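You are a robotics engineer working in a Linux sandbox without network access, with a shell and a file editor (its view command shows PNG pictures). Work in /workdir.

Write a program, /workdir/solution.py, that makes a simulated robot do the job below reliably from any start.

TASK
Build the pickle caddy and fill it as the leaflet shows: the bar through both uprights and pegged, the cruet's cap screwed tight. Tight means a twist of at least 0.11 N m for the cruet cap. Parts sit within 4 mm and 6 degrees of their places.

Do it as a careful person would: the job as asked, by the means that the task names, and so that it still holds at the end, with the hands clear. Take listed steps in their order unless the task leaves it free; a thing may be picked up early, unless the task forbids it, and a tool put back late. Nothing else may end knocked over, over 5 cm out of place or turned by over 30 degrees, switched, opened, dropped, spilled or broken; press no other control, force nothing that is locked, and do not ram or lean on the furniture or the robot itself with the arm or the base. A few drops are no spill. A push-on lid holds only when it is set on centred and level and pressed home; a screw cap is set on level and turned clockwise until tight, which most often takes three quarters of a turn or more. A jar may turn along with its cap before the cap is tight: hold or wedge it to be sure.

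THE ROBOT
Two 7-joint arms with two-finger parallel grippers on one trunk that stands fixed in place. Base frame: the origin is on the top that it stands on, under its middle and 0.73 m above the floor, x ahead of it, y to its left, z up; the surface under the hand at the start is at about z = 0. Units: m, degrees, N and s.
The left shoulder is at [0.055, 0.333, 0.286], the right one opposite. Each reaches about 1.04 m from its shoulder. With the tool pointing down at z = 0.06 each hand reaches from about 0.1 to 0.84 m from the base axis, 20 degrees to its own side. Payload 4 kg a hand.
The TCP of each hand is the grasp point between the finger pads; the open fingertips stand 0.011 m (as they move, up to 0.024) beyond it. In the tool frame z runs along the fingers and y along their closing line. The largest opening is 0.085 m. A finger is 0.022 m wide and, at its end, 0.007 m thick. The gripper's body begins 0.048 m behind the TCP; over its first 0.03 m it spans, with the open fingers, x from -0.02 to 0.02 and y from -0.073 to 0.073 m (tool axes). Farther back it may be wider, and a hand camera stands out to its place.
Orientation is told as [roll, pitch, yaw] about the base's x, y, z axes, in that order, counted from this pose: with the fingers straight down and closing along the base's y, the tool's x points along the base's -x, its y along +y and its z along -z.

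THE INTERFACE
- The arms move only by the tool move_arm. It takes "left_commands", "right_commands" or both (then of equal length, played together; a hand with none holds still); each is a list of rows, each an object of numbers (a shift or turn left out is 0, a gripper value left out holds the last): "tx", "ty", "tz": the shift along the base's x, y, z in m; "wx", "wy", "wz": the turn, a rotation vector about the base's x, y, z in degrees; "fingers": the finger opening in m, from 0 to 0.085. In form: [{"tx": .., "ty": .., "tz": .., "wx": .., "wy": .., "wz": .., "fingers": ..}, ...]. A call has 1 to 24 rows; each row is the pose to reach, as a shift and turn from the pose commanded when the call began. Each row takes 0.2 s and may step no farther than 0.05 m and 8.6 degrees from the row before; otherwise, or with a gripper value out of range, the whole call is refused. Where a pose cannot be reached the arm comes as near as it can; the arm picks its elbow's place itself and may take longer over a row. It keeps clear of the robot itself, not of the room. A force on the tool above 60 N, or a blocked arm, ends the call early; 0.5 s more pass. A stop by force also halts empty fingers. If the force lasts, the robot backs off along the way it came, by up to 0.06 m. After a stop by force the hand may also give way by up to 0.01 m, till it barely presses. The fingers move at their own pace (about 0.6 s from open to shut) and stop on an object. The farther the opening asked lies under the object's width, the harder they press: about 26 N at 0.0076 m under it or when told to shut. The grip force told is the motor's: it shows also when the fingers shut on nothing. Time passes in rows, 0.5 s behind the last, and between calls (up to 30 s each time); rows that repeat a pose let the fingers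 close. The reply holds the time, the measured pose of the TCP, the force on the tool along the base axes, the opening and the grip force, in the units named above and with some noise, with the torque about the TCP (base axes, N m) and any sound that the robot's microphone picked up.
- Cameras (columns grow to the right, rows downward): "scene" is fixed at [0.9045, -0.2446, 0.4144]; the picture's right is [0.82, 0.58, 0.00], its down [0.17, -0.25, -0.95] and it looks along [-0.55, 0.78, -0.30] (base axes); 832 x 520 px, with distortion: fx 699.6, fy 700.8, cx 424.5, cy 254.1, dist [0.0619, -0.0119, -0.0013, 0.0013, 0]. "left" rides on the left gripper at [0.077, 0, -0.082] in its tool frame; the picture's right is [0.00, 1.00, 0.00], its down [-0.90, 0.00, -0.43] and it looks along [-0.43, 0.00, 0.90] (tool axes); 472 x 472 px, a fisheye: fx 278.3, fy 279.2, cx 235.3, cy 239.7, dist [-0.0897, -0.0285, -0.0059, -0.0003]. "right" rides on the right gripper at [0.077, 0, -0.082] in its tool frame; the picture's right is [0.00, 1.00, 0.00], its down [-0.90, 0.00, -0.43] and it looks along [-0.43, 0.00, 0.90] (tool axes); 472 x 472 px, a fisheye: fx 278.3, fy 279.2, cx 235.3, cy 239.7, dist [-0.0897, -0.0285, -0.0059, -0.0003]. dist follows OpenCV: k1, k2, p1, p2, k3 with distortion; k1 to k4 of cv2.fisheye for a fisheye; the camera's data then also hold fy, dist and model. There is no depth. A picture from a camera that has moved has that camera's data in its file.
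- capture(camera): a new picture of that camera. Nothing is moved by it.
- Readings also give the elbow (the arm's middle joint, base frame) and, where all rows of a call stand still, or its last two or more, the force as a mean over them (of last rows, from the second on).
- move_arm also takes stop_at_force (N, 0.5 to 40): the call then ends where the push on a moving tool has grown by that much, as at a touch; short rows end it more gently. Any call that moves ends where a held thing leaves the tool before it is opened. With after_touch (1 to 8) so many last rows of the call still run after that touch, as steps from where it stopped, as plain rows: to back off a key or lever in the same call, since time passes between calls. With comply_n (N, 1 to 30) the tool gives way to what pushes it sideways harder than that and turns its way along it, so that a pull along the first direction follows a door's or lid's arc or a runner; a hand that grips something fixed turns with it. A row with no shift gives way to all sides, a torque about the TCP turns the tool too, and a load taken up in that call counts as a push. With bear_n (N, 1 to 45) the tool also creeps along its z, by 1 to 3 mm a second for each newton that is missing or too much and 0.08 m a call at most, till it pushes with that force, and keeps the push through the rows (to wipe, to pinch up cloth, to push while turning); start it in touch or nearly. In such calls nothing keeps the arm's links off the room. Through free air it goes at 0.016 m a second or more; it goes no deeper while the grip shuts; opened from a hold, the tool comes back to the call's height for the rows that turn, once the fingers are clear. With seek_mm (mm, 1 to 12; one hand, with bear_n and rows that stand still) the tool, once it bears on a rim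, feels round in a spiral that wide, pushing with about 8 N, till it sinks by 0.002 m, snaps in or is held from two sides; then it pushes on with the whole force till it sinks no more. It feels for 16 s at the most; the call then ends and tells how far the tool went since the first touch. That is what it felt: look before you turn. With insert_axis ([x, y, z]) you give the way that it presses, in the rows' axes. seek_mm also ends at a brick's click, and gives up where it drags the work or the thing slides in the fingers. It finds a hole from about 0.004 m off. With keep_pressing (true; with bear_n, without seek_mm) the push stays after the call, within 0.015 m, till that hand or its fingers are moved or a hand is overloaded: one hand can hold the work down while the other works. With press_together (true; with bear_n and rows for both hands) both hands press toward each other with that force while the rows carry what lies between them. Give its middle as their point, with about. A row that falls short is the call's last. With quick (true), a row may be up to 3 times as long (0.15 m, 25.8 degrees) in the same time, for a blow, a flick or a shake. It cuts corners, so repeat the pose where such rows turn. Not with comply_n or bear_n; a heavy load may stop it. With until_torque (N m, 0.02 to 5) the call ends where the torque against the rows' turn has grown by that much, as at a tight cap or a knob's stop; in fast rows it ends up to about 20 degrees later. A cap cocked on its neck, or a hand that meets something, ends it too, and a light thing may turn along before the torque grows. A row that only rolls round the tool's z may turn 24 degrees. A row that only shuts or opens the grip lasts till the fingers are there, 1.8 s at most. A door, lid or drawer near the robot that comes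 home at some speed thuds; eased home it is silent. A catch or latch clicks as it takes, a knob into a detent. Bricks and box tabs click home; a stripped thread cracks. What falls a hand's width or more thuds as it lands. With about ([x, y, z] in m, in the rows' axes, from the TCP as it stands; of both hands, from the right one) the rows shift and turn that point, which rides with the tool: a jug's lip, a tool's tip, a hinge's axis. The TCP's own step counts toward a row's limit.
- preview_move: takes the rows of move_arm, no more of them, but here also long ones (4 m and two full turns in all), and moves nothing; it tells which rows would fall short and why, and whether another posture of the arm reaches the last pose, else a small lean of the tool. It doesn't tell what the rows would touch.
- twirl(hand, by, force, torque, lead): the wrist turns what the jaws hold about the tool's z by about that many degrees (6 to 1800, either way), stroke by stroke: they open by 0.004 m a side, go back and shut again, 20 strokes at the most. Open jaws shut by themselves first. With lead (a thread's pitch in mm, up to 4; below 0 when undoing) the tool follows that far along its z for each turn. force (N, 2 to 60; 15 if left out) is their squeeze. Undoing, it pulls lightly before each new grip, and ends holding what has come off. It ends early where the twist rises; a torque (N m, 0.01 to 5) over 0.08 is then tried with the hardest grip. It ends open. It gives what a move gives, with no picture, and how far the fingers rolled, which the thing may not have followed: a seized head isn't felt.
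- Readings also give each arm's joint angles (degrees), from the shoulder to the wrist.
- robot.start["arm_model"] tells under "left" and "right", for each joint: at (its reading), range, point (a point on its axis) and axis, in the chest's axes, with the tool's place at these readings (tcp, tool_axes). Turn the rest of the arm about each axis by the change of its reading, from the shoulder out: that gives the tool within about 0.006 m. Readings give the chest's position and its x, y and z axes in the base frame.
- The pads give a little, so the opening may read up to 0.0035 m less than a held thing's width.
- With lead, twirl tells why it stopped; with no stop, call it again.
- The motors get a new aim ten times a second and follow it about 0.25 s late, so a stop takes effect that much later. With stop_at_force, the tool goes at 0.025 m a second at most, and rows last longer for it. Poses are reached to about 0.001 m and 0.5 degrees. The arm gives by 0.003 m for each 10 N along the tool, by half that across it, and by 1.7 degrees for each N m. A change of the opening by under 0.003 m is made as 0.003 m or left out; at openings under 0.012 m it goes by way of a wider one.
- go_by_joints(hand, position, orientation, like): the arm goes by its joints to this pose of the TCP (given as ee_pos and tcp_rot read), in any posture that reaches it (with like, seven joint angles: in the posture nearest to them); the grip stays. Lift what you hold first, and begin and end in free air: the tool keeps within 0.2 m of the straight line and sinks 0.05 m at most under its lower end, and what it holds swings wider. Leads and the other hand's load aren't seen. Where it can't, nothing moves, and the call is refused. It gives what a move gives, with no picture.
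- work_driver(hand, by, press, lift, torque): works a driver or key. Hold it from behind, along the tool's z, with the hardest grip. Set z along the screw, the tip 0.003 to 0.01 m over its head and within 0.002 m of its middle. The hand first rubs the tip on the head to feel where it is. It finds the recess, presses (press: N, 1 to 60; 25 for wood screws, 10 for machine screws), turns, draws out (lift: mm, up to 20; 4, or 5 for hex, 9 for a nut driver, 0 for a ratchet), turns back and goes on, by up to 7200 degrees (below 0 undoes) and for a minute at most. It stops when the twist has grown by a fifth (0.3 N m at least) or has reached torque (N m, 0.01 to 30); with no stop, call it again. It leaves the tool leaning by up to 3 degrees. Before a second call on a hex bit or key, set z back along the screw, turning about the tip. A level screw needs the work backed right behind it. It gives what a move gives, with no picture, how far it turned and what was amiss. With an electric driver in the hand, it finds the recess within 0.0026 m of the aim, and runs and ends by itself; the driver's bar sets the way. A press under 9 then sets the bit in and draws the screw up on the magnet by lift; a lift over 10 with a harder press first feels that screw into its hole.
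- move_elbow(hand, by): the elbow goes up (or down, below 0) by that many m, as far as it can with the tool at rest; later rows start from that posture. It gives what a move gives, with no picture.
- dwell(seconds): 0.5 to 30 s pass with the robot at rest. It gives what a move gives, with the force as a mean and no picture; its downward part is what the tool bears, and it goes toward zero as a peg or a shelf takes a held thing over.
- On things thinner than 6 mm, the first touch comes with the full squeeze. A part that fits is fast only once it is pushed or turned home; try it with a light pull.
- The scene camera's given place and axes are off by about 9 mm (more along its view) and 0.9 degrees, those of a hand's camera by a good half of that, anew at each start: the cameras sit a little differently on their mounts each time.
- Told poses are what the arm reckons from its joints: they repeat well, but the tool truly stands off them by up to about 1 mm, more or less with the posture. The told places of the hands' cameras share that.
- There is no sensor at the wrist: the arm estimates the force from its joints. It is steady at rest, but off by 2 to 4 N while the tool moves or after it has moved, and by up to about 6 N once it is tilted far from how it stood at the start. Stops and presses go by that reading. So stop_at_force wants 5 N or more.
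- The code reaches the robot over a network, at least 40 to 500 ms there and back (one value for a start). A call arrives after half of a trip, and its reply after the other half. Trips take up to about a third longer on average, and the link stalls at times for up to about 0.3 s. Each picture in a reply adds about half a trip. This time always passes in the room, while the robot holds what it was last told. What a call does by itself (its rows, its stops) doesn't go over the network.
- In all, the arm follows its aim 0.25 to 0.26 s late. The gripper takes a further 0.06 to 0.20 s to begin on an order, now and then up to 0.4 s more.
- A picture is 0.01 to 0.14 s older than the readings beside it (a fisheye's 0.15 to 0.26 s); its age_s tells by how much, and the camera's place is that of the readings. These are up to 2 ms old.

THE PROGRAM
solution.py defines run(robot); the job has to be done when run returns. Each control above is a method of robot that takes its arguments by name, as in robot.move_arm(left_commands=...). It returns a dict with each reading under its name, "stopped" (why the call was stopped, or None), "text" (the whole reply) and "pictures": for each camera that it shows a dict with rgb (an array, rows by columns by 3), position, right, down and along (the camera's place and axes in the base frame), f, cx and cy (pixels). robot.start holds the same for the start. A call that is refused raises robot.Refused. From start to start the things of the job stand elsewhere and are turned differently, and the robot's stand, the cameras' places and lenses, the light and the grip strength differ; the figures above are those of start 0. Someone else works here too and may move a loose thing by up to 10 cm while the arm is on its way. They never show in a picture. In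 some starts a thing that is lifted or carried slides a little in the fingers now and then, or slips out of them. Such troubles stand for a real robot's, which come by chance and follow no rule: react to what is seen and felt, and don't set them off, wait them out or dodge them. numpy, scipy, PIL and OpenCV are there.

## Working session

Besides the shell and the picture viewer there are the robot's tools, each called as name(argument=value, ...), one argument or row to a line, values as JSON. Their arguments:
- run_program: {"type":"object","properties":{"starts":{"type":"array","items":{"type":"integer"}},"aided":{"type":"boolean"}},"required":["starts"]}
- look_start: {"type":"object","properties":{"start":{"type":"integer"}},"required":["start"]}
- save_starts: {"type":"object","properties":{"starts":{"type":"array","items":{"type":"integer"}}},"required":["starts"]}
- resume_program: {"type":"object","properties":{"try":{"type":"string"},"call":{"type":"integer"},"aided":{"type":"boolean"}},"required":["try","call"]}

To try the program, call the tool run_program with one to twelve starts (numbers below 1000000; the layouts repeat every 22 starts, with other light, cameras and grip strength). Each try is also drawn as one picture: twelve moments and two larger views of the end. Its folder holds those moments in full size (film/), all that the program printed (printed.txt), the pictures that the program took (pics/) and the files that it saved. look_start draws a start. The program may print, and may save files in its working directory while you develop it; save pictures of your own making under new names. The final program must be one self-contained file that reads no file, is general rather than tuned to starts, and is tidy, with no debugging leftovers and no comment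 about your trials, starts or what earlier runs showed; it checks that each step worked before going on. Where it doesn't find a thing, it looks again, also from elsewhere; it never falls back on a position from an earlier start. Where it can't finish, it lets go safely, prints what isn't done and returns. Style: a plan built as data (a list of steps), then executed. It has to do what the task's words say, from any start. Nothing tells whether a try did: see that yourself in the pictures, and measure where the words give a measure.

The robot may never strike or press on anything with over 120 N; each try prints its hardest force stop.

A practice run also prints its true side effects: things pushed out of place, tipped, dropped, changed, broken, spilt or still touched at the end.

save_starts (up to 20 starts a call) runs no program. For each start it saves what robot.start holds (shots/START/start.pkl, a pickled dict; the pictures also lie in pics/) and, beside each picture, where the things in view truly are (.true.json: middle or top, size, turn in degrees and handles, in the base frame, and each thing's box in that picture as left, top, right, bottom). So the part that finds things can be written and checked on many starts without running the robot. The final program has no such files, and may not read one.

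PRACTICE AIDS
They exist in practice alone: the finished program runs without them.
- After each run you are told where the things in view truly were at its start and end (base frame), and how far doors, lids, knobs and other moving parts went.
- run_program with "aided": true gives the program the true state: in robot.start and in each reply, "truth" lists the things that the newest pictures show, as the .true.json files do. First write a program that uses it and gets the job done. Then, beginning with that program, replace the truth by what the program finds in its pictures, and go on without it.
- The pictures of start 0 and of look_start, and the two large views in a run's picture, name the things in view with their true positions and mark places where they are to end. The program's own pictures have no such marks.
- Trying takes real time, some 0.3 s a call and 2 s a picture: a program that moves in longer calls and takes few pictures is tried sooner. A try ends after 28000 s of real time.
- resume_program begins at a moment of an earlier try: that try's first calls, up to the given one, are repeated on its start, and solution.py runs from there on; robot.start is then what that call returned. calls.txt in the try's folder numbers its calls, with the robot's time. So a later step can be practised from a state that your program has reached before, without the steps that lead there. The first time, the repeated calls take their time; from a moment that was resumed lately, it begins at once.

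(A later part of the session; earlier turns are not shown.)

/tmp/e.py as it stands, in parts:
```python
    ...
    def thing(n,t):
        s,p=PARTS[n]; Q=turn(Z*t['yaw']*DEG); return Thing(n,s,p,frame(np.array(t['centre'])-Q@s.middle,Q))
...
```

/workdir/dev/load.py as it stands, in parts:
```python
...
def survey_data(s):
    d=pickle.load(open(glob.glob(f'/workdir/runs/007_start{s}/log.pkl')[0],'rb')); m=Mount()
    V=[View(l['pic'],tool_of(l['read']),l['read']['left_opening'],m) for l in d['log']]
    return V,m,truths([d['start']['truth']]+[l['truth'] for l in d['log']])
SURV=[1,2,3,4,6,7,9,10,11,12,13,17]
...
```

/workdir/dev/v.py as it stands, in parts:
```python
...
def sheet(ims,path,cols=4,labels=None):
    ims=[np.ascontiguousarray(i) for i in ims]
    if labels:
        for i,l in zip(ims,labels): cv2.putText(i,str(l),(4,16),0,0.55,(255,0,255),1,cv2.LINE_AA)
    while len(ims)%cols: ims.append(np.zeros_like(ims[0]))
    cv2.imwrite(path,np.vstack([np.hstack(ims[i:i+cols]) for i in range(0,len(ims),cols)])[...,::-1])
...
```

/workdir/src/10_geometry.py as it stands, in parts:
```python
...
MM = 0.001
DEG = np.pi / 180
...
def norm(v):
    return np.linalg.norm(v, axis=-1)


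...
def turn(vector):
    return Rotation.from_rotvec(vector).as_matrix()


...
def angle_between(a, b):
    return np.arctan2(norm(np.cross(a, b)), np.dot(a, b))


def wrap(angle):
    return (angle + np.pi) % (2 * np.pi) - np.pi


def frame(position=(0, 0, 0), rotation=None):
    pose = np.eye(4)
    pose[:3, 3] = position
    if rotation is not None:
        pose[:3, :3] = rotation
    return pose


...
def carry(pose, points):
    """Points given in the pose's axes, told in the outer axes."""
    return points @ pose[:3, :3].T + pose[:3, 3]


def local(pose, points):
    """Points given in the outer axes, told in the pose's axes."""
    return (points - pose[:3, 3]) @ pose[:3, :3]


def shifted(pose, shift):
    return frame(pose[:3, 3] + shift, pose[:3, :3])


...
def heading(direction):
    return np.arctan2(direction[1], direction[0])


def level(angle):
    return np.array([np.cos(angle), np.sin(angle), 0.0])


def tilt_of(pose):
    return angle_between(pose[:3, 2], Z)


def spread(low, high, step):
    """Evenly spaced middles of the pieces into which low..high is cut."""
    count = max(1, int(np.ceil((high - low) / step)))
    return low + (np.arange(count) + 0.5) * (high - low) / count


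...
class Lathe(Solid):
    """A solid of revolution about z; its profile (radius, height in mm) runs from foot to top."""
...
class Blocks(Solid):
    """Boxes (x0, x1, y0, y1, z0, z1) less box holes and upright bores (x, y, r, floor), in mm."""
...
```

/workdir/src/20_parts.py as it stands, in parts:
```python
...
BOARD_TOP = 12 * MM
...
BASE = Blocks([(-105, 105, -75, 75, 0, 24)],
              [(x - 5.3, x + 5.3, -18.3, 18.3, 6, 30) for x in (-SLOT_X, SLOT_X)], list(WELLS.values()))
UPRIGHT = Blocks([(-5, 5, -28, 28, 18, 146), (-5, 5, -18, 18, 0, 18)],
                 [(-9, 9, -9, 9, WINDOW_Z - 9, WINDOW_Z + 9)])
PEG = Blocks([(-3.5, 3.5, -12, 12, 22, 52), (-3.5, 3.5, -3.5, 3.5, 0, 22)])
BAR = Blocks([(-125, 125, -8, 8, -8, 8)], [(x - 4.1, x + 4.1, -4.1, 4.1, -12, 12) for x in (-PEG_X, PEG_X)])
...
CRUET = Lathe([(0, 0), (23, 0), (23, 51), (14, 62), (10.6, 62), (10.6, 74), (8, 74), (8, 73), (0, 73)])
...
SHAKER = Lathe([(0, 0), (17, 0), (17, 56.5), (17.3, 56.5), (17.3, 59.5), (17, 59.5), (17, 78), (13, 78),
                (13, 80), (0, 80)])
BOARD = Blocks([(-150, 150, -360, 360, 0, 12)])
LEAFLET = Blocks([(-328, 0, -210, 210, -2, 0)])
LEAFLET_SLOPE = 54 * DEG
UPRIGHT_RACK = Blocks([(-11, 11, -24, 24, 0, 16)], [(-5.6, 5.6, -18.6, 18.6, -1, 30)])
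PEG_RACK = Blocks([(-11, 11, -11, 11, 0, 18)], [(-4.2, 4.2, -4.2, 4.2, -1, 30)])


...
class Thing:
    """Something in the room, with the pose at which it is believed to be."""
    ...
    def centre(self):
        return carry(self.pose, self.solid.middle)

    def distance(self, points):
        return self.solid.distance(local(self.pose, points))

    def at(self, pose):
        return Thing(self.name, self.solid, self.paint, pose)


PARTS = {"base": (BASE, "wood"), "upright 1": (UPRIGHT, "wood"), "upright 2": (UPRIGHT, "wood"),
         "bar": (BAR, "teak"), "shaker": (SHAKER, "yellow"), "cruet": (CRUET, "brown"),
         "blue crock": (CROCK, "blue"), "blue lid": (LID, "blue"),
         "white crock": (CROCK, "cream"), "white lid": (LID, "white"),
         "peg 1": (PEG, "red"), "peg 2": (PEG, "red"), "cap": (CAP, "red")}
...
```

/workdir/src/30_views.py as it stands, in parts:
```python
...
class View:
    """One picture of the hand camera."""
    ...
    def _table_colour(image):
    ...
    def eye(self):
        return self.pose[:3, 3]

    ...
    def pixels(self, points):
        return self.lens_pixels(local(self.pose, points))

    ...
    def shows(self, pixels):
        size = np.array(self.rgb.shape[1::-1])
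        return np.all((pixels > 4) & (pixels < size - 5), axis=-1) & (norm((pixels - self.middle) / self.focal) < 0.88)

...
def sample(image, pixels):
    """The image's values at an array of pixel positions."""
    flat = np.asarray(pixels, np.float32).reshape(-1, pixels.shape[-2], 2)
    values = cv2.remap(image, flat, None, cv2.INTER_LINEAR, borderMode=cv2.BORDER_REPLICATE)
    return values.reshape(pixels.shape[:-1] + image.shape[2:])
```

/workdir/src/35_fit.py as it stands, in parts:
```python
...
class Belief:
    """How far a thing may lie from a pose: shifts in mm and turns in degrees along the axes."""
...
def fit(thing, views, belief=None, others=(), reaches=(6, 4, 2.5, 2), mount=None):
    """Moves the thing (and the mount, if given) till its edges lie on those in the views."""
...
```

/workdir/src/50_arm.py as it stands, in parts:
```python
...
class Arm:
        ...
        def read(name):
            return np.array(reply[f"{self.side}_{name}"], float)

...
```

```bash
cd /workdir && cat dev/load.py dev/t3.py dev/rec.py dev/ehead.py dev/v.py; cat tab2.py
```

```text
import glob,pickle,sys,json,time,os
sys.path.insert(0,'/workdir/dev')
from v import sheet,grid
exec(''.join(open(f).read() for f in sorted(glob.glob('/workdir/src/[0-9]*.py'))))
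def tool_of(r,side='left'):
    return frame(r[side+'_ee_pos'],Rotation.from_euler('xyz',r[side+'_tcp_rot'],degrees=True).as_matrix()@np.diag([-1.,1,-1]))
TN={'caddy base':'base','white pickle crock':'white crock','blue pickle crock':'blue crock','soy cruet':'cruet','chilli shaker':'shaker','caddy upright':'upright','locking peg':'peg','carrying bar':'bar','white crock lid':'white lid','blue crock lid':'blue lid','cruet cap':'cap','pickle caddy leaflet':'leaflet','black board':'board'}
def truths(lists):
    T={}
    for L in lists:
        for t in L or []:
            if t['name'] in TN: T[(TN[t['name']],round(t['centre'][1],1) if TN[t['name']] in('upright','peg') else 0)]=t
    out={}
    for (n,_),t in sorted(T.items()):
        if n in('upright','peg'): n=n+(' 2' if n+' 1' in out else ' 1')
        out[n]=t
    return out
def true_thing(n,t):
    s,p=PARTS[n]; R=turn(Z*t['yaw']*DEG)
    return Thing(n,s,p,frame(np.array(t['centre'])-R@s.middle,R))
def survey_data(s):
    d=pickle.load(open(glob.glob(f'/workdir/runs/007_start{s}/log.pkl')[0],'rb')); m=Mount()
    V=[View(l['pic'],tool_of(l['read']),l['read']['left_opening'],m) for l in d['log']]
    return V,m,truths([d['start']['truth']]+[l['truth'] for l in d['log']])
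SURV=[1,2,3,4,6,7,9,10,11,12,13,17]
def draw(v,things,box=None,scale=4,others=True,focus=None):
    im=cv2.resize(v.rgb,None,fx=scale,fy=scale,interpolation=cv2.INTER_CUBIC)
    for t in things:
        o=Outline(v,t,[x for x in things if x is not t] if others else [])
        if len(o):
            for p,r in zip(v.pixels(carry(t.pose,o.points)),o.rim): cv2.circle(im,tuple(np.rint((p+0.5)*scale-0.5).astype(int)),1,(0,255,0) if r else (0,255,255),-1)
    if box:
        c=v.pixels(things[0].centre if focus is None else focus)*scale; h=box*scale//2
        im=cv2.copyMakeBorder(im,2*h,2*h,2*h,2*h,0); c=np.clip(c,-h,472*scale+h).astype(int)+2*h
        im=im[c[1]-h:c[1]+h,c[0]-h:c[0]+h]
    return im
def calls(run):
    f=open(glob.glob(f'/workdir/runs/{run}*/calls.pkl')[0],'rb'); out=[]
    while True:
        try: out.append(pickle.load(f))
        except Exception: return out
def run_views(run,m=None,cam='left'):
    m=m or Mount(); V={}; last=None
    for i,(n,kw,r) in enumerate(calls(run)):
        if isinstance(r,str): continue
        if 'left_ee_pos' in r: last=r
        if n=='capture' and kw['camera']==cam:
            V[i]=View(r['pictures'][cam],tool_of(last,cam),last[cam+'_opening'],m); V[i].truth=r.get('truth')
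    return V,m
exec(open('/workdir/dev/load.py').read())
def go(s):
    V,m,T=survey_data(s); t0=time.time(); out=[]
    b=Thing('base',*PARTS['base']); sc,b.pose=search(b,V[:8],count=1)
    sc2=fit(b,V[8:],Belief(b.pose,(20,20,0.01),(0.01,0.01,10)),(),(14,10,7,5,3,2,2),m)
    W={'base':b}; S={'base':sc2}
    for n,(so,p) in [('board',(BOARD,'black')),('leaflet',(LEAFLET,'white'))]+list(PARTS.items())[1:]:
        t=Thing(n,so,p); S[n],t.pose=search(t,V if n in PARTS else V[:8],[w for k,w in W.items() if k in PARTS])
        if t.pose is not None: W[n]=t
    for n in S:
        if n not in W: out.append(n+' MISSING'); continue
        c=W[n].centre; tt=[v for k,v in T.items() if k.split()[0]==n.split()[0] and (k==n or n[-1] in'12')]
        if not tt: out.append(n+' notruth %.2f'%S[n]); continue
        t=min(tt,key=lambda t:norm(c-t['centre'])); e=(c-t['centre'])*1000
        if n=='board': e[2]=0
        te=tilt_of(W[n].pose)/DEG-t['tilt'] if n!='leaflet' else 0
        ye=0 if W[n].solid.round else wrap((heading(W[n].pose[:3,0])-(t['yaw']-90*(n in('board','leaflet')))*DEG)*(1 if n=='base' else 2))/DEG/(1 if n=='base' else 2)
        bad=norm(e)>4 or abs(te)>6 or abs(ye)>4
        out.append('%s %.2f'%(n.replace('white ','W').replace('blue ','B').replace('upright','up'),S[n])+(' !!%s t%d/%d y%d'%(np.round(e).astype(int).tolist(),te,t['tilt'],ye) if bad else ''))
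    pickle.dump(({n:w.pose for n,w in W.items()},m.offset),open(f'/tmp/w{s}.pkl','wb'))
    return '%d (%.0fs) '%(s,time.time()-t0)+'; '.join(out)
if __name__=='__main__':
    import multiprocessing as mp
    cv2.setNumThreads(1)
    with mp.Pool(2) as p:
        for r in p.imap(go,[int(a) for a in sys.argv[1:]] or SURV): print(r)
# dev only: logs every call of the robot
import pickle as _pk, time as _tm, traceback as _tb
class Rec:
    def __init__(s,robot):
        s.r=robot; s.start=robot.start; s.Refused=robot.Refused; s.f=open('log.txt','a'); s.p=open('calls.pkl','ab'); s.n=0
        _pk.dump(('start',{},robot.start),s.p)
    def say(s,*a):
        print(*a,file=s.f,flush=True)
    def __getattr__(s,name):
        def call(**kw):
            s.n+=1
            try: r=getattr(s.r,name)(**kw)
            except s.Refused as e:
                s.say('#%d'%s.n,name,'REFUSED',e); _pk.dump((name,kw,str(e)),s.p); raise
            _pk.dump((name,kw,r),s.p); s.p.flush()
            opt={k:(np.round(v,3).tolist() if not isinstance(v,(str,bool)) else v) for k,v in kw.items() if not k.endswith('commands')}
            rows=kw.get('left_commands') or kw.get('right_commands') or []
            extra=[l for l in r['text'].split('\n') if l.strip() and not l.startswith(('left_','right_','t:','chest','left joints','right joints'))]
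            if 'left_ee_pos' in r:
                s.say('  #%d'%s.n,name[:4],len(rows),opt or '','t%.0f'%r['t'],np.round(np.array(r['left_ee_pos'])*1000,1).tolist(),r['left_tcp_rot'],'F',r['left_wrist_force'],'T',r['left_torque'],'op%.1f'%(r['left_opening']*1000),'g%.0f'%r['left_grip_force'],[int(q) for q in r['left_joint angles']],extra or '')
            else: s.say('  #%d'%s.n,name[:4],len(rows),extra[:1] if name!='capture' else '')
            return r
        return call
def run(robot):
    robot=Rec(robot); say=robot.say; A=Arm(robot,'left'); R=Arm(robot,'right'); m=Mount()
    TT={}
    def look(c='left'):
        r=robot.capture(camera=c)
        for t in r['truth']: TT[t['name'],round(t['centre'][1],1) if t['name'] in('caddy upright','locking peg') else 0]=t
        if c=='left': return View(r['pictures'][c],A.pose,A.opening,m)
    def tr(n,k=0): return [t for (a,b),t in sorted(TT.items()) if a==n][k]
    def go(p,yaw,**k): A.move(frame(p,tool_axes(yaw*DEG)),**k)
    def at(p,**k): A.move(frame(p,A.pose[:3,:3]),**k)
    def up(z,**k): at((*A.pose[:2,3],z),**k)
    def thing(n,t):
        s,p=PARTS[n]; Q=turn(Z*t['yaw']*DEG); return Thing(n,s,p,frame(np.array(t['centre'])-Q@s.middle,Q))
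import pickle,cv2,numpy as np
def sheet(ims,path,cols=4,labels=None):
    ims=[np.ascontiguousarray(i) for i in ims]
    if labels:
        for i,l in zip(ims,labels): cv2.putText(i,str(l),(4,16),0,0.55,(255,0,255),1,cv2.LINE_AA)
    while len(ims)%cols: ims.append(np.zeros_like(ims[0]))
    cv2.imwrite(path,np.vstack([np.hstack(ims[i:i+cols]) for i in range(0,len(ims),cols)])[...,::-1])
def ortho(p,origin,u,v,su,sv,res):
    a,b=np.meshgrid(np.arange(su[0],su[1],res),np.arange(sv[0],sv[1],res))
    P=np.array(origin)+a[...,None]*np.array(u)+b[...,None]*np.array(v)
    uv=proj(p,P.reshape(-1,3)).reshape(*a.shape,2).astype(np.float32)
    return cv2.remap(p['rgb'],uv[...,0],uv[...,1],cv2.INTER_CUBIC)
def proj(p,P):
    R=np.array([p['right'],p['down'],p['along']]); q=(P-p['position'])@R.T
    r=np.hypot(q[:,0],q[:,1])+1e-12; t=np.arctan2(r,q[:,2]); k=p['dist']; t2=t*t
    d=t*(1+t2*(k[0]+t2*(k[1]+t2*(k[2]+t2*k[3]))))/r
    return np.c_[p['f']*q[:,0]*d+p['cx'],p['fy']*q[:,1]*d+p['cy']]
def grid(im,su,sv,res,step=0.01,col=(0,255,255)):
    im=im.copy(); o=im.copy()
    for k in range(int(np.ceil(su[0]/step)),int(su[1]/step)+1):
        x=int(round((k*step-su[0])/res)); cv2.line(o,(x,0),(x,im.shape[0]),col,1); cv2.putText(im,'%d'%round(k*step*1000),(x+1,im.shape[0]-3),0,0.35,(255,0,255),1)
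    for k in range(int(np.ceil(sv[0]/step)),int(sv[1]/step)+1):
        y=int(round((k*step-sv[0])/res)); cv2.line(o,(0,y),(im.shape[1],y),col,1); cv2.putText(im,'%d'%round(k*step*1000),(1,y-1),0,0.35,(255,0,255),1)
    return cv2.addWeighted(im,0.75,o,0.25,0)
import json,glob,pickle,sys
import numpy as np
short={'caddy base':'base','white pickle crock':'Wcrock','blue pickle crock':'Bcrock','soy cruet':'cruet','chilli shaker':'shaker','caddy upright':'up','locking peg':'peg','carrying bar':'bar','white crock lid':'Wlid','blue crock lid':'Blid','cruet cap':'cap','pickle caddy leaflet':'leaf','black board':'board'}
for s in map(int,sys.argv[1:]):
    th={}
    for c in ['scene','left','right']:
        for t in json.load(open(f'shots/{s}/pics/000_{c}.true.json'))['things']:
            th[(t['name'],tuple(t['centre']))]=t
    o=[]
    for k in sorted(th):
        t=th[k]
        if k[0] in short:
            n=short[k[0]]
            if n in('up','peg') and any(x.startswith(n) for x in o): continue
            o.append('%s(%d,%d,%d%s%s)'%(n,*[round(1000*x) for x in t['centre']],' y%d'%t['yaw'] if n in('base','bar','board') or t['tilt'] else '',' T%d'%t['tilt'] if t['tilt'] else ''))
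        elif 'shirt' not in k[0] and 'leaflet' not in k[0]: o.append('['+k[0]+str(k[1])+']')
    print(s,' '.join(o))
```

View /workdir/start0/pics/000_scene.png

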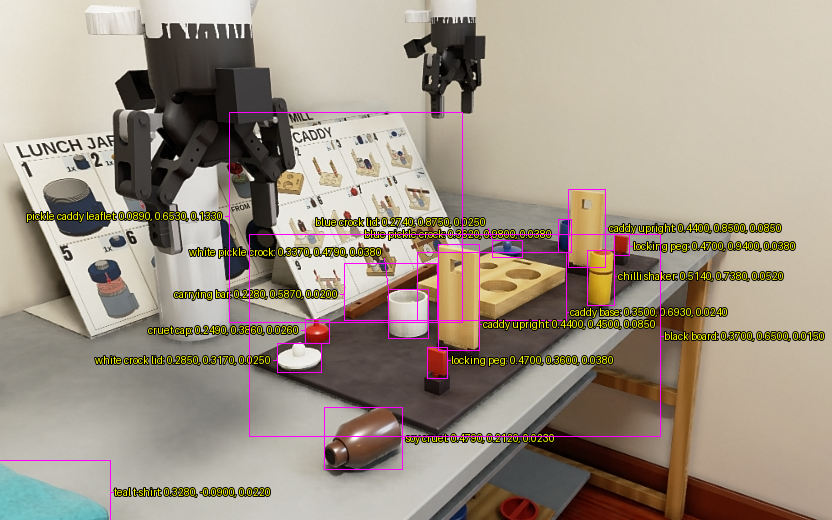

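```bash
cd /workdir && ls shots; python3 tab2.py $(ls shots | sort -n); cat > /tmp/a.py <<'E'
exec(open('/workdir/dev/load.py').read())
V,m,T=survey_data(12)
sheet([v.rgb for v in V],'/tmp/s.png',4)
E
python3 /tmp/a.py
```

```text
0
1
10
11
12
13
14
15
16
17
18
19
2
20
21
3
4
5
6
7
8
9
0 board(370,650,15 y90) Blid(274,875,25) Bcrock(362,980,38) base(350,693,24 y86) up(440,450,85) bar(228,587,20 y95) shaker(514,738,52) cap(249,386,26) peg(470,360,38) leaf(89,653,133) cruet(479,212,23 y-10 T90) Wlid(285,317,25) Wcrock(337,479,38)
1 Blid(232,976,25) Bcrock(309,855,38) base(361,687,24 y80) up(405,901,85) bar(225,700,20 y90) shaker(224,1123,17 y-2 T90) cap(207,512,26) peg(434,991,38) leaf(59,643,133) cruet(316,275,23 y179 T90) Wlid(430,332,22 y49 T28) Wcrock(312,487,38)
2 board(279,690,15 y91) Blid(99,1003,19 y-22 T16) Bcrock(276,832,38) base(381,657,24 y95) up(345,892,85) bar(169,687,20 y91) shaker(411,902,52) cap(167,476,26) peg(372,982,38) leaf(-5,694,133) cruet(266,400,49) Wlid(385,321,21 y113 T24) Wcrock(239,504,38)
3 board(320,600,15 y90) Blid(195,840,25) Bcrock(275,785,38) base(358,597,24 y3) up(390,400,85) bar(210,600,20 y90) shaker(299,719,52) cap(152,353,14) peg(420,310,38) leaf(45,675,133) cruet(368,216,37) Wlid(233,274,25) Wcrock(483,415,35 y-168 T26)
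4 board(370,650,15 y90) Blid(196,964,19 y-42 T16) Bcrock(310,873,38) base(466,584,24 y99) up(440,450,85) bar(260,650,20 y90) shaker(304,942,52) cap(205,335,20 y98 T29) peg(470,360,38) leaf(104,661,133) cruet(352,265,37) Wlid(311,341,25) Wcrock(325,465,38)
5 Blid(266,892,25) Bcrock(379,1023,34 y104 T25) base(430,686,24 y87) up(440,450,85) bar(246,674,20 y104) shaker(351,913,52) cap(236,428,26) peg(470,360,38) leaf(91,626,133) cruet(346,266,37) Wlid(260,313,25) Wcrock(541,471,33 y-96 T18)
6 board(372,647,15 y91) Blid(192,964,19 y62 T16) Bcrock(330,852,38) base(406,684,24 y1) up(439,848,85) bar(272,565,20 y-88) shaker(400,1076,17 y3 T90) cap(212,388,20 y99 T29) peg(467,939,38) leaf(102,649,133) cruet(402,306,49) Wlid(306,267,19 y141 T18) Wcrock(355,441,38)
7 board(320,600,15 y90) Blid(198,863,25) Bcrock(492,935,33 y-23 T17) base(363,609,24 y-95) up(390,400,85) bar(218,691,20 y-89) shaker(302,898,52) cap(151,297,14) peg(420,310,38) leaf(46,649,133) cruet(294,210,37) Wlid(305,284,25) Wcrock(253,405,38)
8 board(367,667,15 y90) Blid(262,967,25) Bcrock(321,826,38) base(445,618,24 y-10) up(436,867,85) bar(257,667,20 y90) shaker(478,753,52) cap(236,445,26) peg(466,957,38) leaf(94,634,133) cruet(354,395,49) Wlid(439,291,20 y26 T20) Wcrock(323,482,38)
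9 board(370,650,15 y90) Blid(194,911,16 y26 T7) Bcrock(325,907,38) base(415,665,24 y18) up(440,450,85) bar(260,620,20 y-89) shaker(386,975,52) cap(206,366,20 y-123 T31) peg(470,360,38) leaf(88,643,133) cruet(497,265,37) Wlid(372,352,25) Wcrock(360,491,38)
10 board(371,643,15 y91) Blid(178,914,13) Bcrock(535,678,34 y76 T23) base(391,643,24 y91) up(436,844,85) bar(261,640,20 y91) shaker(396,1072,17 y-1 T90) cap(253,460,26) peg(464,935,38) leaf(95,650,133) cruet(453,298,49) Wlid(293,356,25) Wcrock(538,443,35 y120 T26)
11 board(321,600,15 y91) Blid(215,787,25) Bcrock(298,772,38) base(341,600,24 y91) up(386,801,85) bar(211,598,20 y91) shaker(358,904,52) cap(164,355,21 y170 T36) peg(414,892,38) leaf(45,600,133) cruet(455,216,37) Wlid(303,233,23 y-4 T33) Wcrock(491,632,33 y32 T17)
12 board(359,651,15 y90) Blid(201,926,23 y174 T32) Bcrock(302,821,38) base(452,703,24 y-104) up(428,851,85) bar(249,650,20 y90) shaker(215,999,52) cap(153,344,12 y-27 T133) peg(458,941,38) cruet(483,213,23 y1 T90) Wlid(324,356,25) Wcrock(348,510,38)
13 Blid(136,860,13) Bcrock(335,935,38) base(405,593,24 y-75) up(390,400,85) bar(210,600,20 y90) shaker(456,762,52) cap(172,646,26) peg(420,310,38) leaf(41,601,133) cruet(248,320,49) Wlid(301,223,20 y-168 T19) Wcrock(469,256,38)
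14 board(378,647,15 y90) Blid(193,917,13) Bcrock(300,1023,34 y-39 T22) base(417,687,24 y7) up(447,847,85) bar(268,647,20 y90) shaker(321,930,52) cap(182,408,14) peg(477,937,38) leaf(95,650,133) cruet(319,215,23 y-2 T90) Wlid(267,360,25) Wcrock(363,462,38)
15 board(370,650,15 y90) Blid(244,970,25) Bcrock(541,632,33 y-60 T18) base(390,650,24 y90) up(440,450,85) bar(242,671,20 y93) shaker(349,834,52) cap(206,353,20 y71 T30) peg(470,360,38) leaf(102,646,133) cruet(392,228,23 y-177 T90) Wlid(489,268,19 y11 T17) Wcrock(367,423,38)
16 board(373,647,15 y89) Blid(236,947,25) Bcrock(332,833,38) base(391,623,24 y179) up(438,445,85) bar(263,649,20 y89) shaker(462,890,52) cap(219,377,26) peg(466,354,38) leaf(97,628,133) cruet(497,297,49) Wlid(402,337,25) Wcrock(363,445,38)
17 board(370,650,15 y90) Blid(195,935,16 y143 T7) Bcrock(512,855,38) base(421,609,24 y-111) up(440,450,85) bar(260,650,20 y90) shaker(305,872,52) cap(178,366,14) peg(470,360,38) leaf(94,660,133) cruet(464,233,23 y0 T90) Wlid(336,268,19 y-175 T17) Wcrock(543,427,32 y-115 T17)
18 board(325,663,15 y89) Blid(195,973,25) Bcrock(270,886,38) base(408,648,24 y94) up(392,462,85) bar(215,665,20 y89) shaker(261,811,52) cap(155,358,20 y-38 T29) peg(420,372,38) leaf(50,698,133) cruet(244,377,49) Wlid(353,285,20 y-45 T19) Wcrock(277,479,38)
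19 board(385,650,15 y90) Blid(254,942,25) Bcrock(346,1032,32 y69 T17) base(405,650,24 y90) up(454,449,85) bar(257,602,20 y-100) shaker(379,908,52) cap(235,339,26) peg(483,359,38) leaf(92,622,133) cruet(418,220,23 y174 T90) Wlid(344,330,25) Wcrock(529,615,38)
20 board(370,650,15 y90) Blid(226,939,25) Bcrock(452,1022,35 y-66 T27) base(390,650,24 y90) up(440,450,85) bar(266,605,20 y-86) shaker(420,899,52) cap(178,372,14) peg(470,360,38) leaf(89,632,133) cruet(360,328,49) Wlid(495,273,20 y0 T19) Wcrock(515,585,38)
21 board(370,550,15 y90) Blid(288,779,25) Bcrock(541,803,33 y151 T18) base(390,550,24 y90) up(440,350,85) bar(260,550,20 y90) shaker(512,894,52) cap(225,281,26) peg(470,260,38) leaf(91,643,133) cruet(474,167,37) Wlid(378,244,25) Wcrock(347,347,38)
```

View /tmp/s.png

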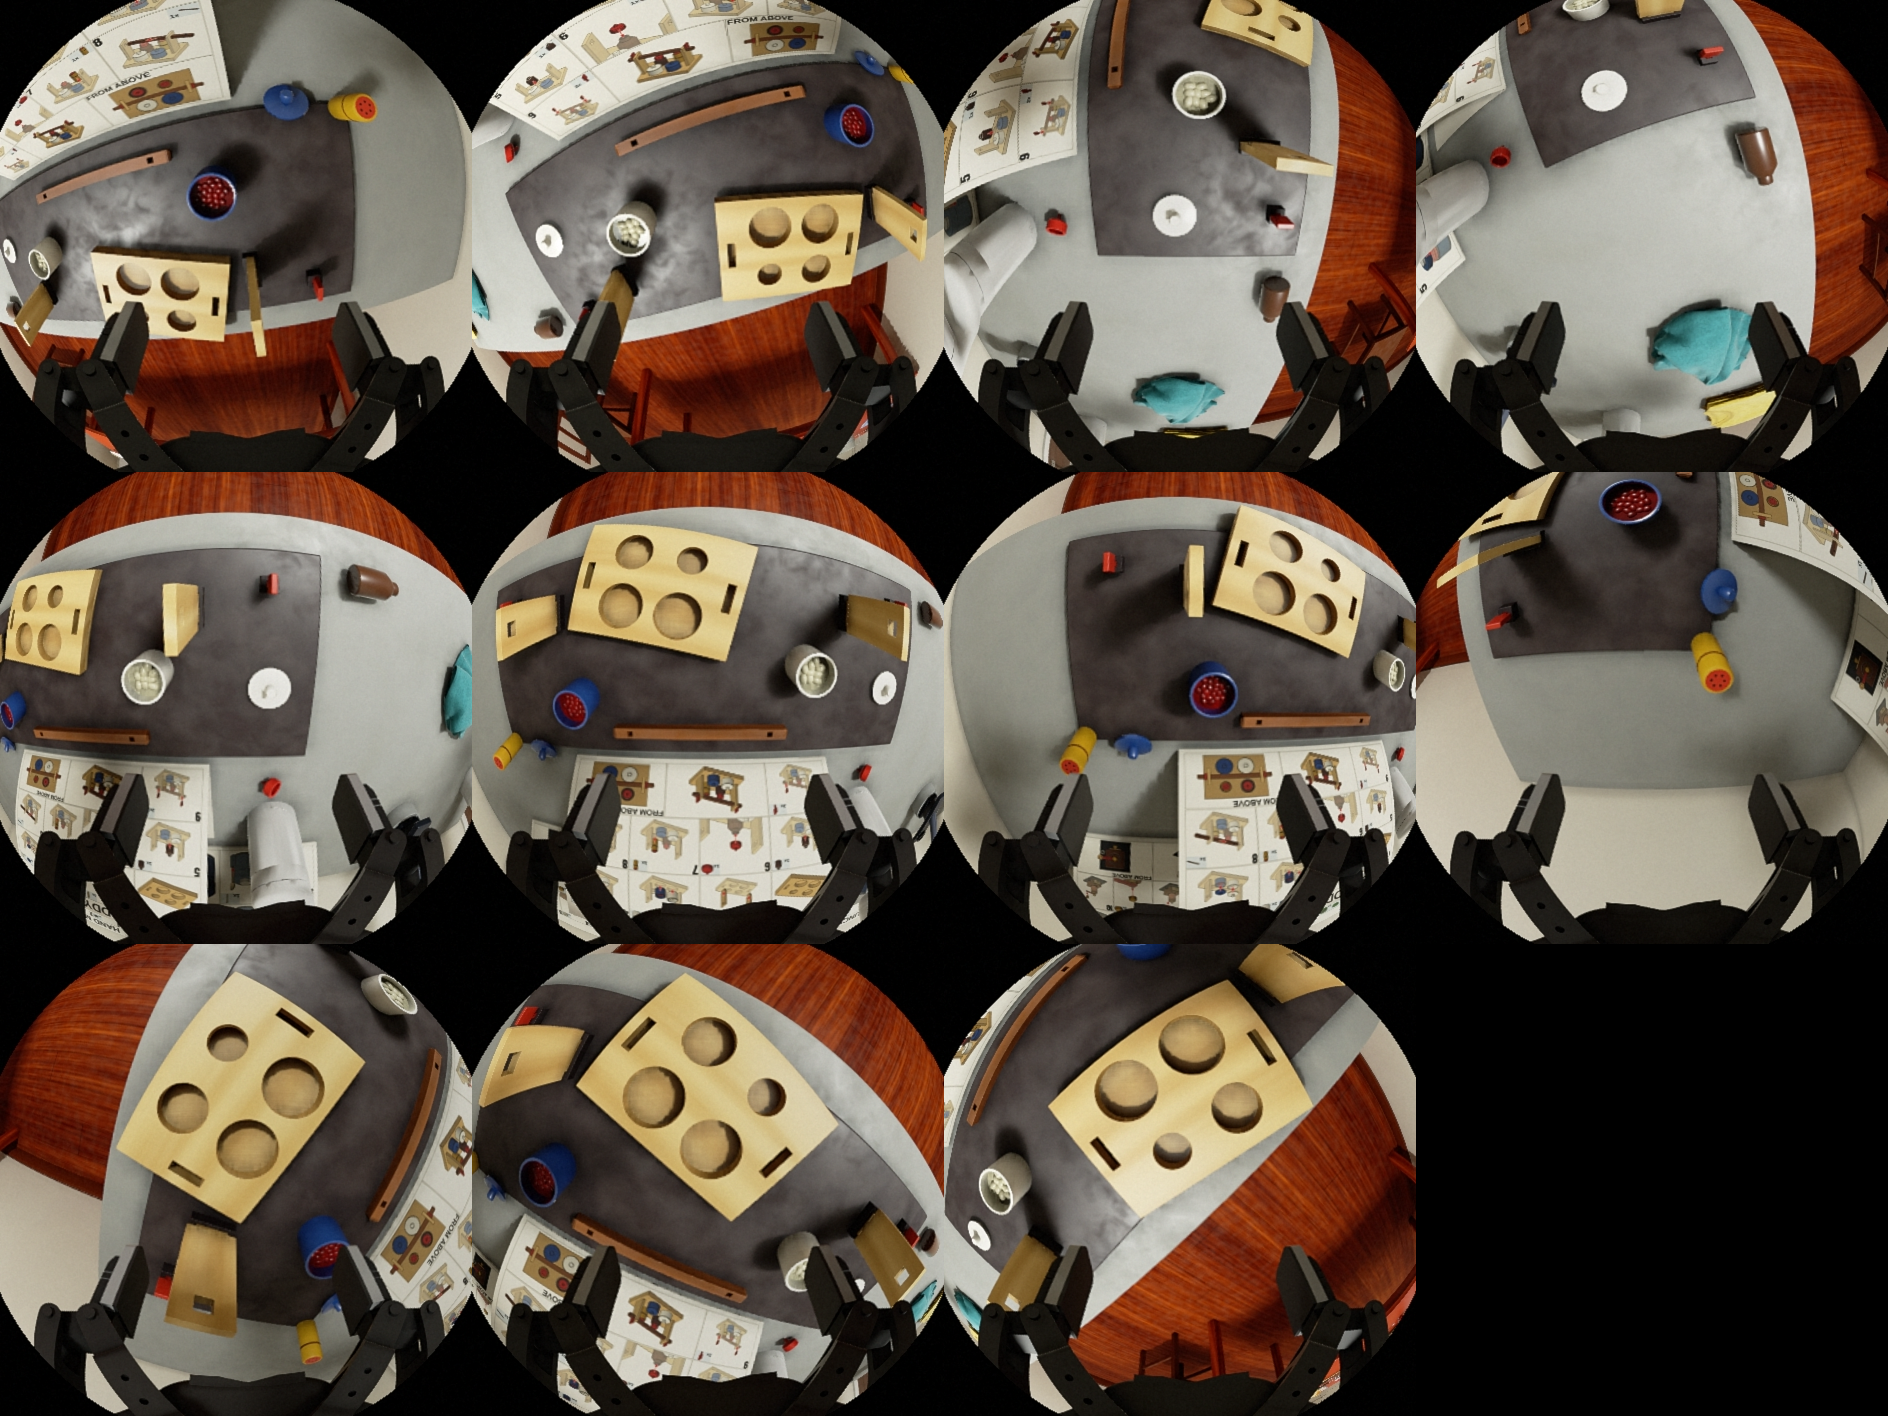

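```bash
cd /workdir && cat > /tmp/a.py <<'E'
exec(open('/workdir/dev/load.py').read())
ims=[]
for s in SURV:
    V,m,T=survey_data(s); m.offset=pickle.load(open(f'/tmp/w{s}.pkl','rb'))[1]
    xs,ys=np.meshgrid(np.arange(0.0,0.63,0.0027),np.arange(1.22,0.08,-0.0027),indexing='xy')
    P=np.stack([xs,ys,0*xs+0.006],-1); L=[]
    for v in V[:8]:
        px=v.pixels(P); ok=v.shows(px)*sample(v.past_hand,px)>0.5
        im=v.rgb.astype(np.float32); im=im/View._table_colour(im)
        c=sample(im,px); c[~ok]=np.nan; L.append(c)
    ims.append(np.clip(np.nan_to_num(np.nanmedian(L,0))*170,0,255).astype(np.uint8))
sheet(ims,'/tmp/s.png',6,SURV)
E
python3 /tmp/a.py 2>&1 | grep -v -i warn | tail -3
```

```text
  ims.append(np.clip(np.nan_to_num(np.nanmedian(L,0))*170,0,255).astype(np.uint8))
```

View /tmp/s.png

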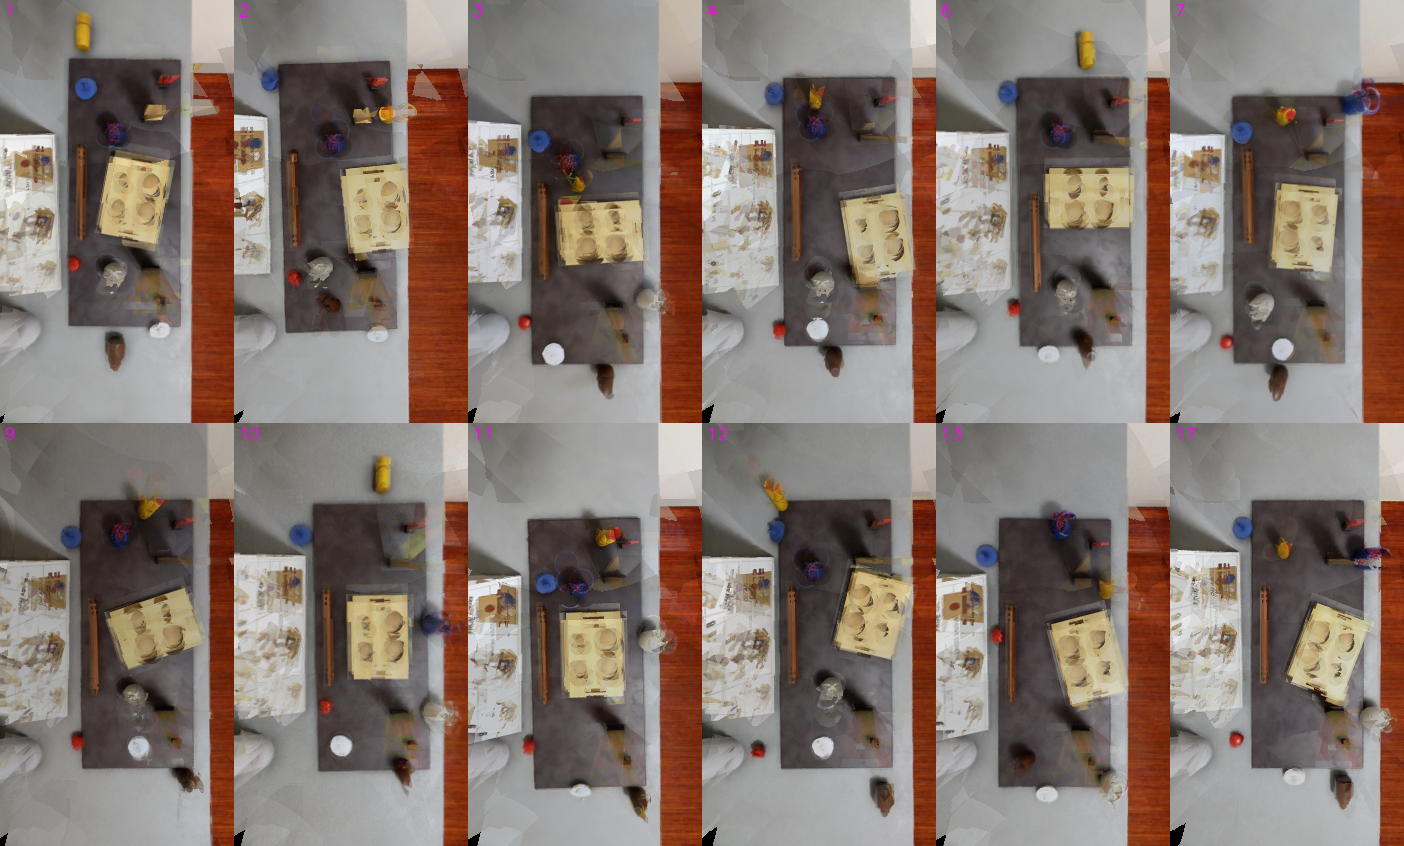

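```bash
cd /workdir && cat > src/40_find.py <<'E'
# ---------------------------------------------------------------- finding things

MAP_CELL = 3 * MM


def ground(points, others):
    """The height of what lies under the points: the table, the board or the base."""
    height = np.zeros(points.shape[:-1])
    for slab in (other for other in others if other.solid in (BOARD, BASE)):
        over = np.all(np.abs(local(slab.pose, points)[..., :2]) < slab.solid.high[:2], axis=-1)
        height[over] = np.maximum(height[over], slab.pose[2, 3] + slab.solid.high[2])
    return height


def settled(solid, rotations, spot, others):
    """For each rotation, the pose in which the solid touches the ground with its middle over the spot."""
    middle = solid.skin.mean(axis=0)
    points = np.einsum("kij,nj->kni", rotations, solid.skin - middle) + (spot[0], spot[1], 0)
    heights = (ground(points, others) - points[..., 2]).max(axis=1)
    return [frame((spot[0], spot[1], z) - rotation @ middle, rotation) for z, rotation in zip(heights, rotations)]


def plain_rests(solid):
    """The poses in which a solid stands or lies on the board."""
    if solid in (BOARD, LEAFLET):
        return [frame(rotation=turn((solid is LEAFLET) * LEAFLET_SLOPE * Y))]
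    rotations = [np.eye(3)]
    if solid in (CRUET, SHAKER, UPRIGHT, PEG, BAR):
        rotations.append(turn(90 * DEG * (X if solid is BAR else Y)))
    return [shifted(pose, BOARD_TOP * Z) for pose in settled(solid, np.array(rotations), (0, 0), [])]


def round_rests(solid, spot, others):
    """The poses in which a round solid over that spot tips no further."""
    poses = []
    for yaw in spread(0, np.pi, 18 * DEG):
        rotations = Rotation.from_rotvec(np.radians(np.arange(0, 360, 6))[:, None] * level(yaw)).as_matrix()
        ring = settled(solid, rotations, spot, others)
        heights = np.array([carry(pose, solid.skin.mean(axis=0))[2] for pose in ring])
        lowest = np.min([np.roll(heights, k) for k in (-2, -1, 1, 2)], axis=0)
        poses += [pose for pose, stays in zip(ring, heights < lowest + 0.3 * MM) if stays]
    return poses


def paint_map(views, paint, points):
    """How well each point suits the paint, as a mean over the views."""
    total, weight = 0.0, 0.5
    for view in views:
        pixels = view.pixels(points)
        seen = view.shows(pixels) * sample(view.past_hand, pixels) / np.maximum(norm(points - view.eye), 0.3) ** 2
        total, weight = total + seen * sample(view.paint(paint), pixels), weight + seen
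    return (total / weight).astype(np.float32)


def footprint_kernel(points):
    """Weights that reward paint just within the points' hull and punish it just outside."""
    half = int(norm(points).max() / MAP_CELL) + 7
    inside = np.zeros((2 * half + 1, 2 * half + 1), np.uint8)
    hull = cv2.convexHull(np.rint(16 * (points[:, ::-1] / MAP_CELL + half)).astype(np.int32))
    cv2.fillConvexPoly(inside, hull, 1, shift=4)
    brush = cv2.getStructuringElement(cv2.MORPH_ELLIPSE, (11, 11))
    outer, inner = cv2.dilate(inside, brush) - inside, inside - cv2.erode(inside, brush)
    return (inner / inner.sum() - 0.85 * outer / outer.sum()).astype(np.float32)


def guesses(thing, views, area, others, count):
    """Rough poses at which the paint seen from above suits the thing's footprint, best first."""
    xs, ys = np.meshgrid(*(np.arange(low, high, MAP_CELL) for low, high in area.T), indexing="ij")
    cells, solid, found = np.stack([xs, ys, 0 * xs], axis=-1), thing.solid, []
    for rest in plain_rests(solid):
        skin = carry(rest, solid.skin)
        low, high = (0, 12 * MM) if solid is LEAFLET else np.percentile(skin[:, 2], (50, 85))
        image = np.minimum(*(paint_map(views, thing.paint, cells + height * Z) for height in (low, high)))
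        for other in (other for other in others if other.solid is not BOARD):
            near = norm((cells - other.centre)[..., :2]) < other.solid.radius + 10 * MM
            image[near] *= other.distance(cells[near] + high * Z) > 3 * MM
        outline = skin[(skin[:, 2] > low - 15 * MM) & (skin[:, 2] < high + 15 * MM)]
        step = min(30 * DEG, 8 * MM / norm(outline[:, :2]).max())
        yaws = np.arange(-np.pi / 2, np.pi / 2, step)
        if solid.round and tilt_of(rest) < DEG:
            yaws = yaws[:1]
        elif solid is LEAFLET:
            yaws = yaws[np.abs(yaws) < 15 * DEG]
        scores = np.array([cv2.filter2D(image, -1, footprint_kernel((outline @ turn(yaw * Z).T)[:, :2]),
                                        borderType=cv2.BORDER_CONSTANT) for yaw in yaws])
        best = scores.max(axis=0)
        for _ in range(count):
            cell = np.unravel_index(best.argmax(), best.shape)
            found.append((best[cell], frame(cells[cell], turn(yaws[scores[:, cell[0], cell[1]].argmax()] * Z)) @ rest))
            best[norm(cells - cells[cell]) < min(solid.radius * 1.3, 60 * MM)] = 0
    found.sort(key=lambda guess: -guess[0])
    return [pose for score, pose in found[:count] if score > max(0.06, 0.4 * found[0][0])]


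def best_views(views, point, count=4):
    """The nearest views that show the point."""
    def shows(view):
        pixel = view.pixels(point[None])
        return view.shows(pixel)[0] and sample(view.past_hand, pixel)[0] > 0.5

    return sorted(filter(shows, views), key=lambda view: norm(view.eye - point))[:count]


def cover(thing, views):
    """How well the thing's silhouettes cover its paint and nothing else."""
    total, points = 0.0, carry(thing.pose, thing.solid.skin[::3])
    for view in views:
        hull = view.hull(points)
        left, top = np.maximum(hull.min(axis=0)[0], 0)
        right, bottom = hull.max(axis=0)[0] + 1
        paint = view.paint(thing.paint)[top:max(bottom, top), left:max(right, left)]
        if paint.size:
            mask = cv2.fillConvexPoly(np.zeros_like(paint), hull - (left, top), 1)
            total += np.sum(mask * (paint - 0.45)) * norm(thing.centre - view.eye) ** 2
    return total


def best_cover(thing, views):
    """The thing's pose, shifted over the ground to where it covers its paint best."""
    pose = thing.pose
    for step in (6 * MM, 3 * MM, 3 * MM):
        nearby = [pose] + [shifted(pose, step * level(angle)) for angle in spread(0, 2 * np.pi, 61 * DEG)]
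        pose = max(nearby, key=lambda pose: cover(thing.at(pose), views))
    return pose


def ways_to_lie(thing, views, others):
    """The poses near the thing's rough one that are worth a close fit."""
    solid, middle = thing.solid, thing.solid.skin.mean(axis=0)
    spot = carry(thing.pose, middle)
    if solid in (BOARD, LEAFLET):
        return [thing.pose]
    if not solid.round:
        yaws = (0, 180) if solid is BASE or tilt_of(thing.pose) > DEG else (0, 60, 120) if solid is PEG else (0,)
        rotations = np.array([turn(yaw * DEG * Z) @ thing.pose[:3, :3] for yaw in yaws])
        return settled(solid, rotations, spot, [other for other in others if other.solid is BOARD])
    chosen = settled(solid, np.eye(3)[None], spot, others)
    for pose in sorted(round_rests(solid, spot, others), key=lambda pose: -cover(thing.at(pose), views)):
        if len(chosen) < 5 and all(angle_between(pose[:3, 2], other[:3, 2]) > 10 * DEG + 0.3 * tilt_of(pose)
                                   for other in chosen):
            chosen.append(pose)
    spots = [carry(best_cover(thing.at(pose), views), middle) for pose in chosen]
    return [settled(solid, pose[None, :3, :3], spot, others)[0] for pose, spot in zip(chosen, spots)]


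def match(thing, views, others):
    """Fits the thing from a rough pose, whichever way it lies; tells how well that went."""
    if thing.solid in (BASE, BOARD, LEAFLET):
        reaches, shifts, turns = (9, 6, 4, 2.5, 2), (20, 20, 0.01), (0.01, 0.01, 10)
    else:
        views = best_views(views, thing.centre)
        reaches, shifts, turns = (5, 3, 2, 2), (8, 8, 0.4), (1.5, 1.5, 15)
    results = []
    for pose in ways_to_lie(thing, views, others):
        trial, leeway = thing.at(pose), 1 + 3 * (DEG < tilt_of(pose) and thing.solid.round)
        belief = Belief(pose, np.multiply(shifts, (1, 1, leeway)), np.multiply(turns, (leeway, leeway, 1)))
        results.append((fit(trial, views, belief, others, reaches), trial.pose))
    return max(results, key=lambda result: result[0] * (1 - 0.03 * tilt_of(result[1])))


def search(thing, views, others, area, count=3):
    """Fits of the thing in the area, as pairs of how well it fits and its pose, best first."""
    results = [match(thing.at(pose), views, others) for pose in guesses(thing, views, area, others, count)]
    return sorted(results, key=lambda result: -result[0])
E
cat >> src/20_parts.py <<'E'
E
python3 - <<'E'
s=open('/workdir/src/20_parts.py').read()
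s=s.replace('''LEAFLET_SLOPE = 54 * DEG
''','''LEAFLET_SLOPE = 54 * DEG
LEAFLET_STAND = Blocks([(-328, 0, -210, 210, -190, 0)])
COLUMN = Lathe([(0, 0), (50, 0), (50, 330), (0, 330)])
''')
open('/workdir/src/20_parts.py','w').write(s)
E
cat > dev/t3.py <<'E'
exec(open('/workdir/dev/load.py').read())
AREA=np.array([[0.03,0.06],[0.66,1.24]])
def go(s):
    V,m,T=survey_data(s); t0=time.time(); out=[]
    bd=Thing('board',BOARD,'black'); S={}
    S['board'],bd.pose=search(bd,V[:8],[],AREA,1)[0]
    b=Thing('base',*PARTS['base']); sc,b.pose=search(b,V[:8],[bd],AREA,1)[0]
    S['base']=fit(b,V[8:],Belief(b.pose,(20,20,0.01),(0.01,0.01,10)),(),(14,10,7,5,3,2,2),m)
    S['board'],bd.pose=match(bd,V,[b])
    W={'board':bd,'base':b}
    x=bd.centre[0]; area=np.array([[0.03,0.06],[x+0.2,1.24]])
    lf=Thing('leaflet',LEAFLET,'white'); S['leaflet'],lf.pose=search(lf,V[:8],[],np.array([[x-0.26,0.2],[x-0.155,1.1]]),1)[0]
    W['leaflet']=Thing('leaflet',LEAFLET_STAND,None,lf.pose); W['column']=Thing('column',COLUMN,None,frame((0.055,0.333,0)))
    for n in ['upright 1','upright 2','bar','shaker','cruet','blue lid','blue crock','white crock','white lid','peg 1','peg 2','cap']:
        t=Thing(n,*PARTS[n]); r=search(t,V,list(W.values()),area)
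        S[n]=0
        if r: S[n],t.pose=r[0]; W[n]=t
    for n in S:
        if n not in W: out.append(n+' MISSING'); continue
        c=(lf if n=='leaflet' else W[n]).centre; tt=[v for k,v in T.items() if k.split()[0]==n.split()[0] and (k==n or n[-1] in'12')]
        if not tt: out.append(n+' notruth %.2f'%S[n]); continue
        t=min(tt,key=lambda t:norm(c-t['centre'])); e=(c-t['centre'])*1000
        if n=='board': e[2]=0
        te=tilt_of(W[n].pose)/DEG-t['tilt'] if n!='leaflet' else 0
        ye=0 if W[n].solid.round else wrap((heading(W[n].pose[:3,0])-(t['yaw']-90*(n in('board','leaflet')))*DEG)*(1 if n=='base' else 2))/DEG/(1 if n=='base' else 2)
        bad=norm(e)>4 or abs(te)>6 or abs(ye)>4
        out.append('%s %d'%(n.replace('white ','W').replace('blue ','B').replace('upright','up').replace(' ',''),100*S[n])+(' !!%s t%d/%d y%d'%(np.round(e).astype(int).tolist(),te,t['tilt'],ye) if bad else ''))
    pickle.dump(({n:w.pose for n,w in W.items()},m.offset),open(f'/tmp/w{s}.pkl','wb'))
    return '%d (%.0fs) '%(s,time.time()-t0)+'; '.join(out)
if __name__=='__main__':
    import multiprocessing as mp
    cv2.setNumThreads(1)
    with mp.Pool(2) as p:
        for r in p.imap(go,[int(a) for a in sys.argv[1:]] or SURV): print(r)
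E
OMP_NUM_THREADS=1 python3 dev/t3.py 1 2 3 4 6 7
```

```text
1 (38s) board 39; base 95; leaflet 16 !![-62, -143, -1] t0/0 y-2; up1 71; up2 59; bar 85; shaker 67 !![1, 2, -3] t-1/90 y0; cruet 22 !![213, -178, 0] t-1/90 y0; Blid 66; Bcrock 60; Wcrock 54; Wlid 21 !![-388, 500, -9] t-27/28 y0; peg1 55 !![2, -2, 0] t0/0 y4; peg2 55; cap 70
2 (38s) board 52; base 84; leaflet 55; up1 65; up2 51; bar 74; shaker 56; cruet 58; Blid 57; Bcrock 46 !![1, -1, 2] t177/0 y0; Wcrock 65; Wlid 64; peg1 59; peg2 52; cap 71
3 (32s) board 50; base 96; leaflet 25 !![-67, 3, -1] t0/0 y1; up1 68; up2 56; bar 85; shaker 79; cruet 33 !![2, 6, 12] t3/0 y0; Blid 70; Bcrock 24 !![-79, 54, 0] t175/0 y0; Wcrock 50; Wlid 71; peg1 67; peg2 61; cap 38 !![121, 436, 16] t86/0 y0
4 (36s) board 47; base 89; leaflet 46; up1 75; up2 61; bar 87; shaker 34 !![-3, -4, -2] t175/0 y0; cruet 35 !![3, 3, 12] t1/0 y0; Blid 69; Bcrock 20 !![-112, 87, 0] t171/0 y0; Wcrock 59; Wlid 66; peg1 60; peg2 52; cap 51 !![6, -1, 6] t-28/29 y0
6 (36s) board 41; base 91; leaflet 19 !![-64, 6, -1] t0/0 y-2; up1 67; up2 65; bar 86; shaker 58; cruet 47; Blid 60; Bcrock 54; Wcrock 42; Wlid 60; peg1 52; peg2 44 !![-137, -84, 0] t0/0 y-31; cap 41 !![4, 3, 6] t-27/29 y0
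7 (36s) board 39; base 90; leaflet 21 !![-67, -1, -1] t0/0 y1; up1 66; up2 59; bar 87; shaker 71; cruet 45 !![3, 4, 0] t1/0 y0; Blid 76; Bcrock 39 !![-5, -1, 5] t157/17 y0; Wcrock 15 !![-213, 2, -10] t93/0 y0; Wlid 75; peg1 69; peg2 56; cap 37 !![5, 6, 3] t103/0 y0
```

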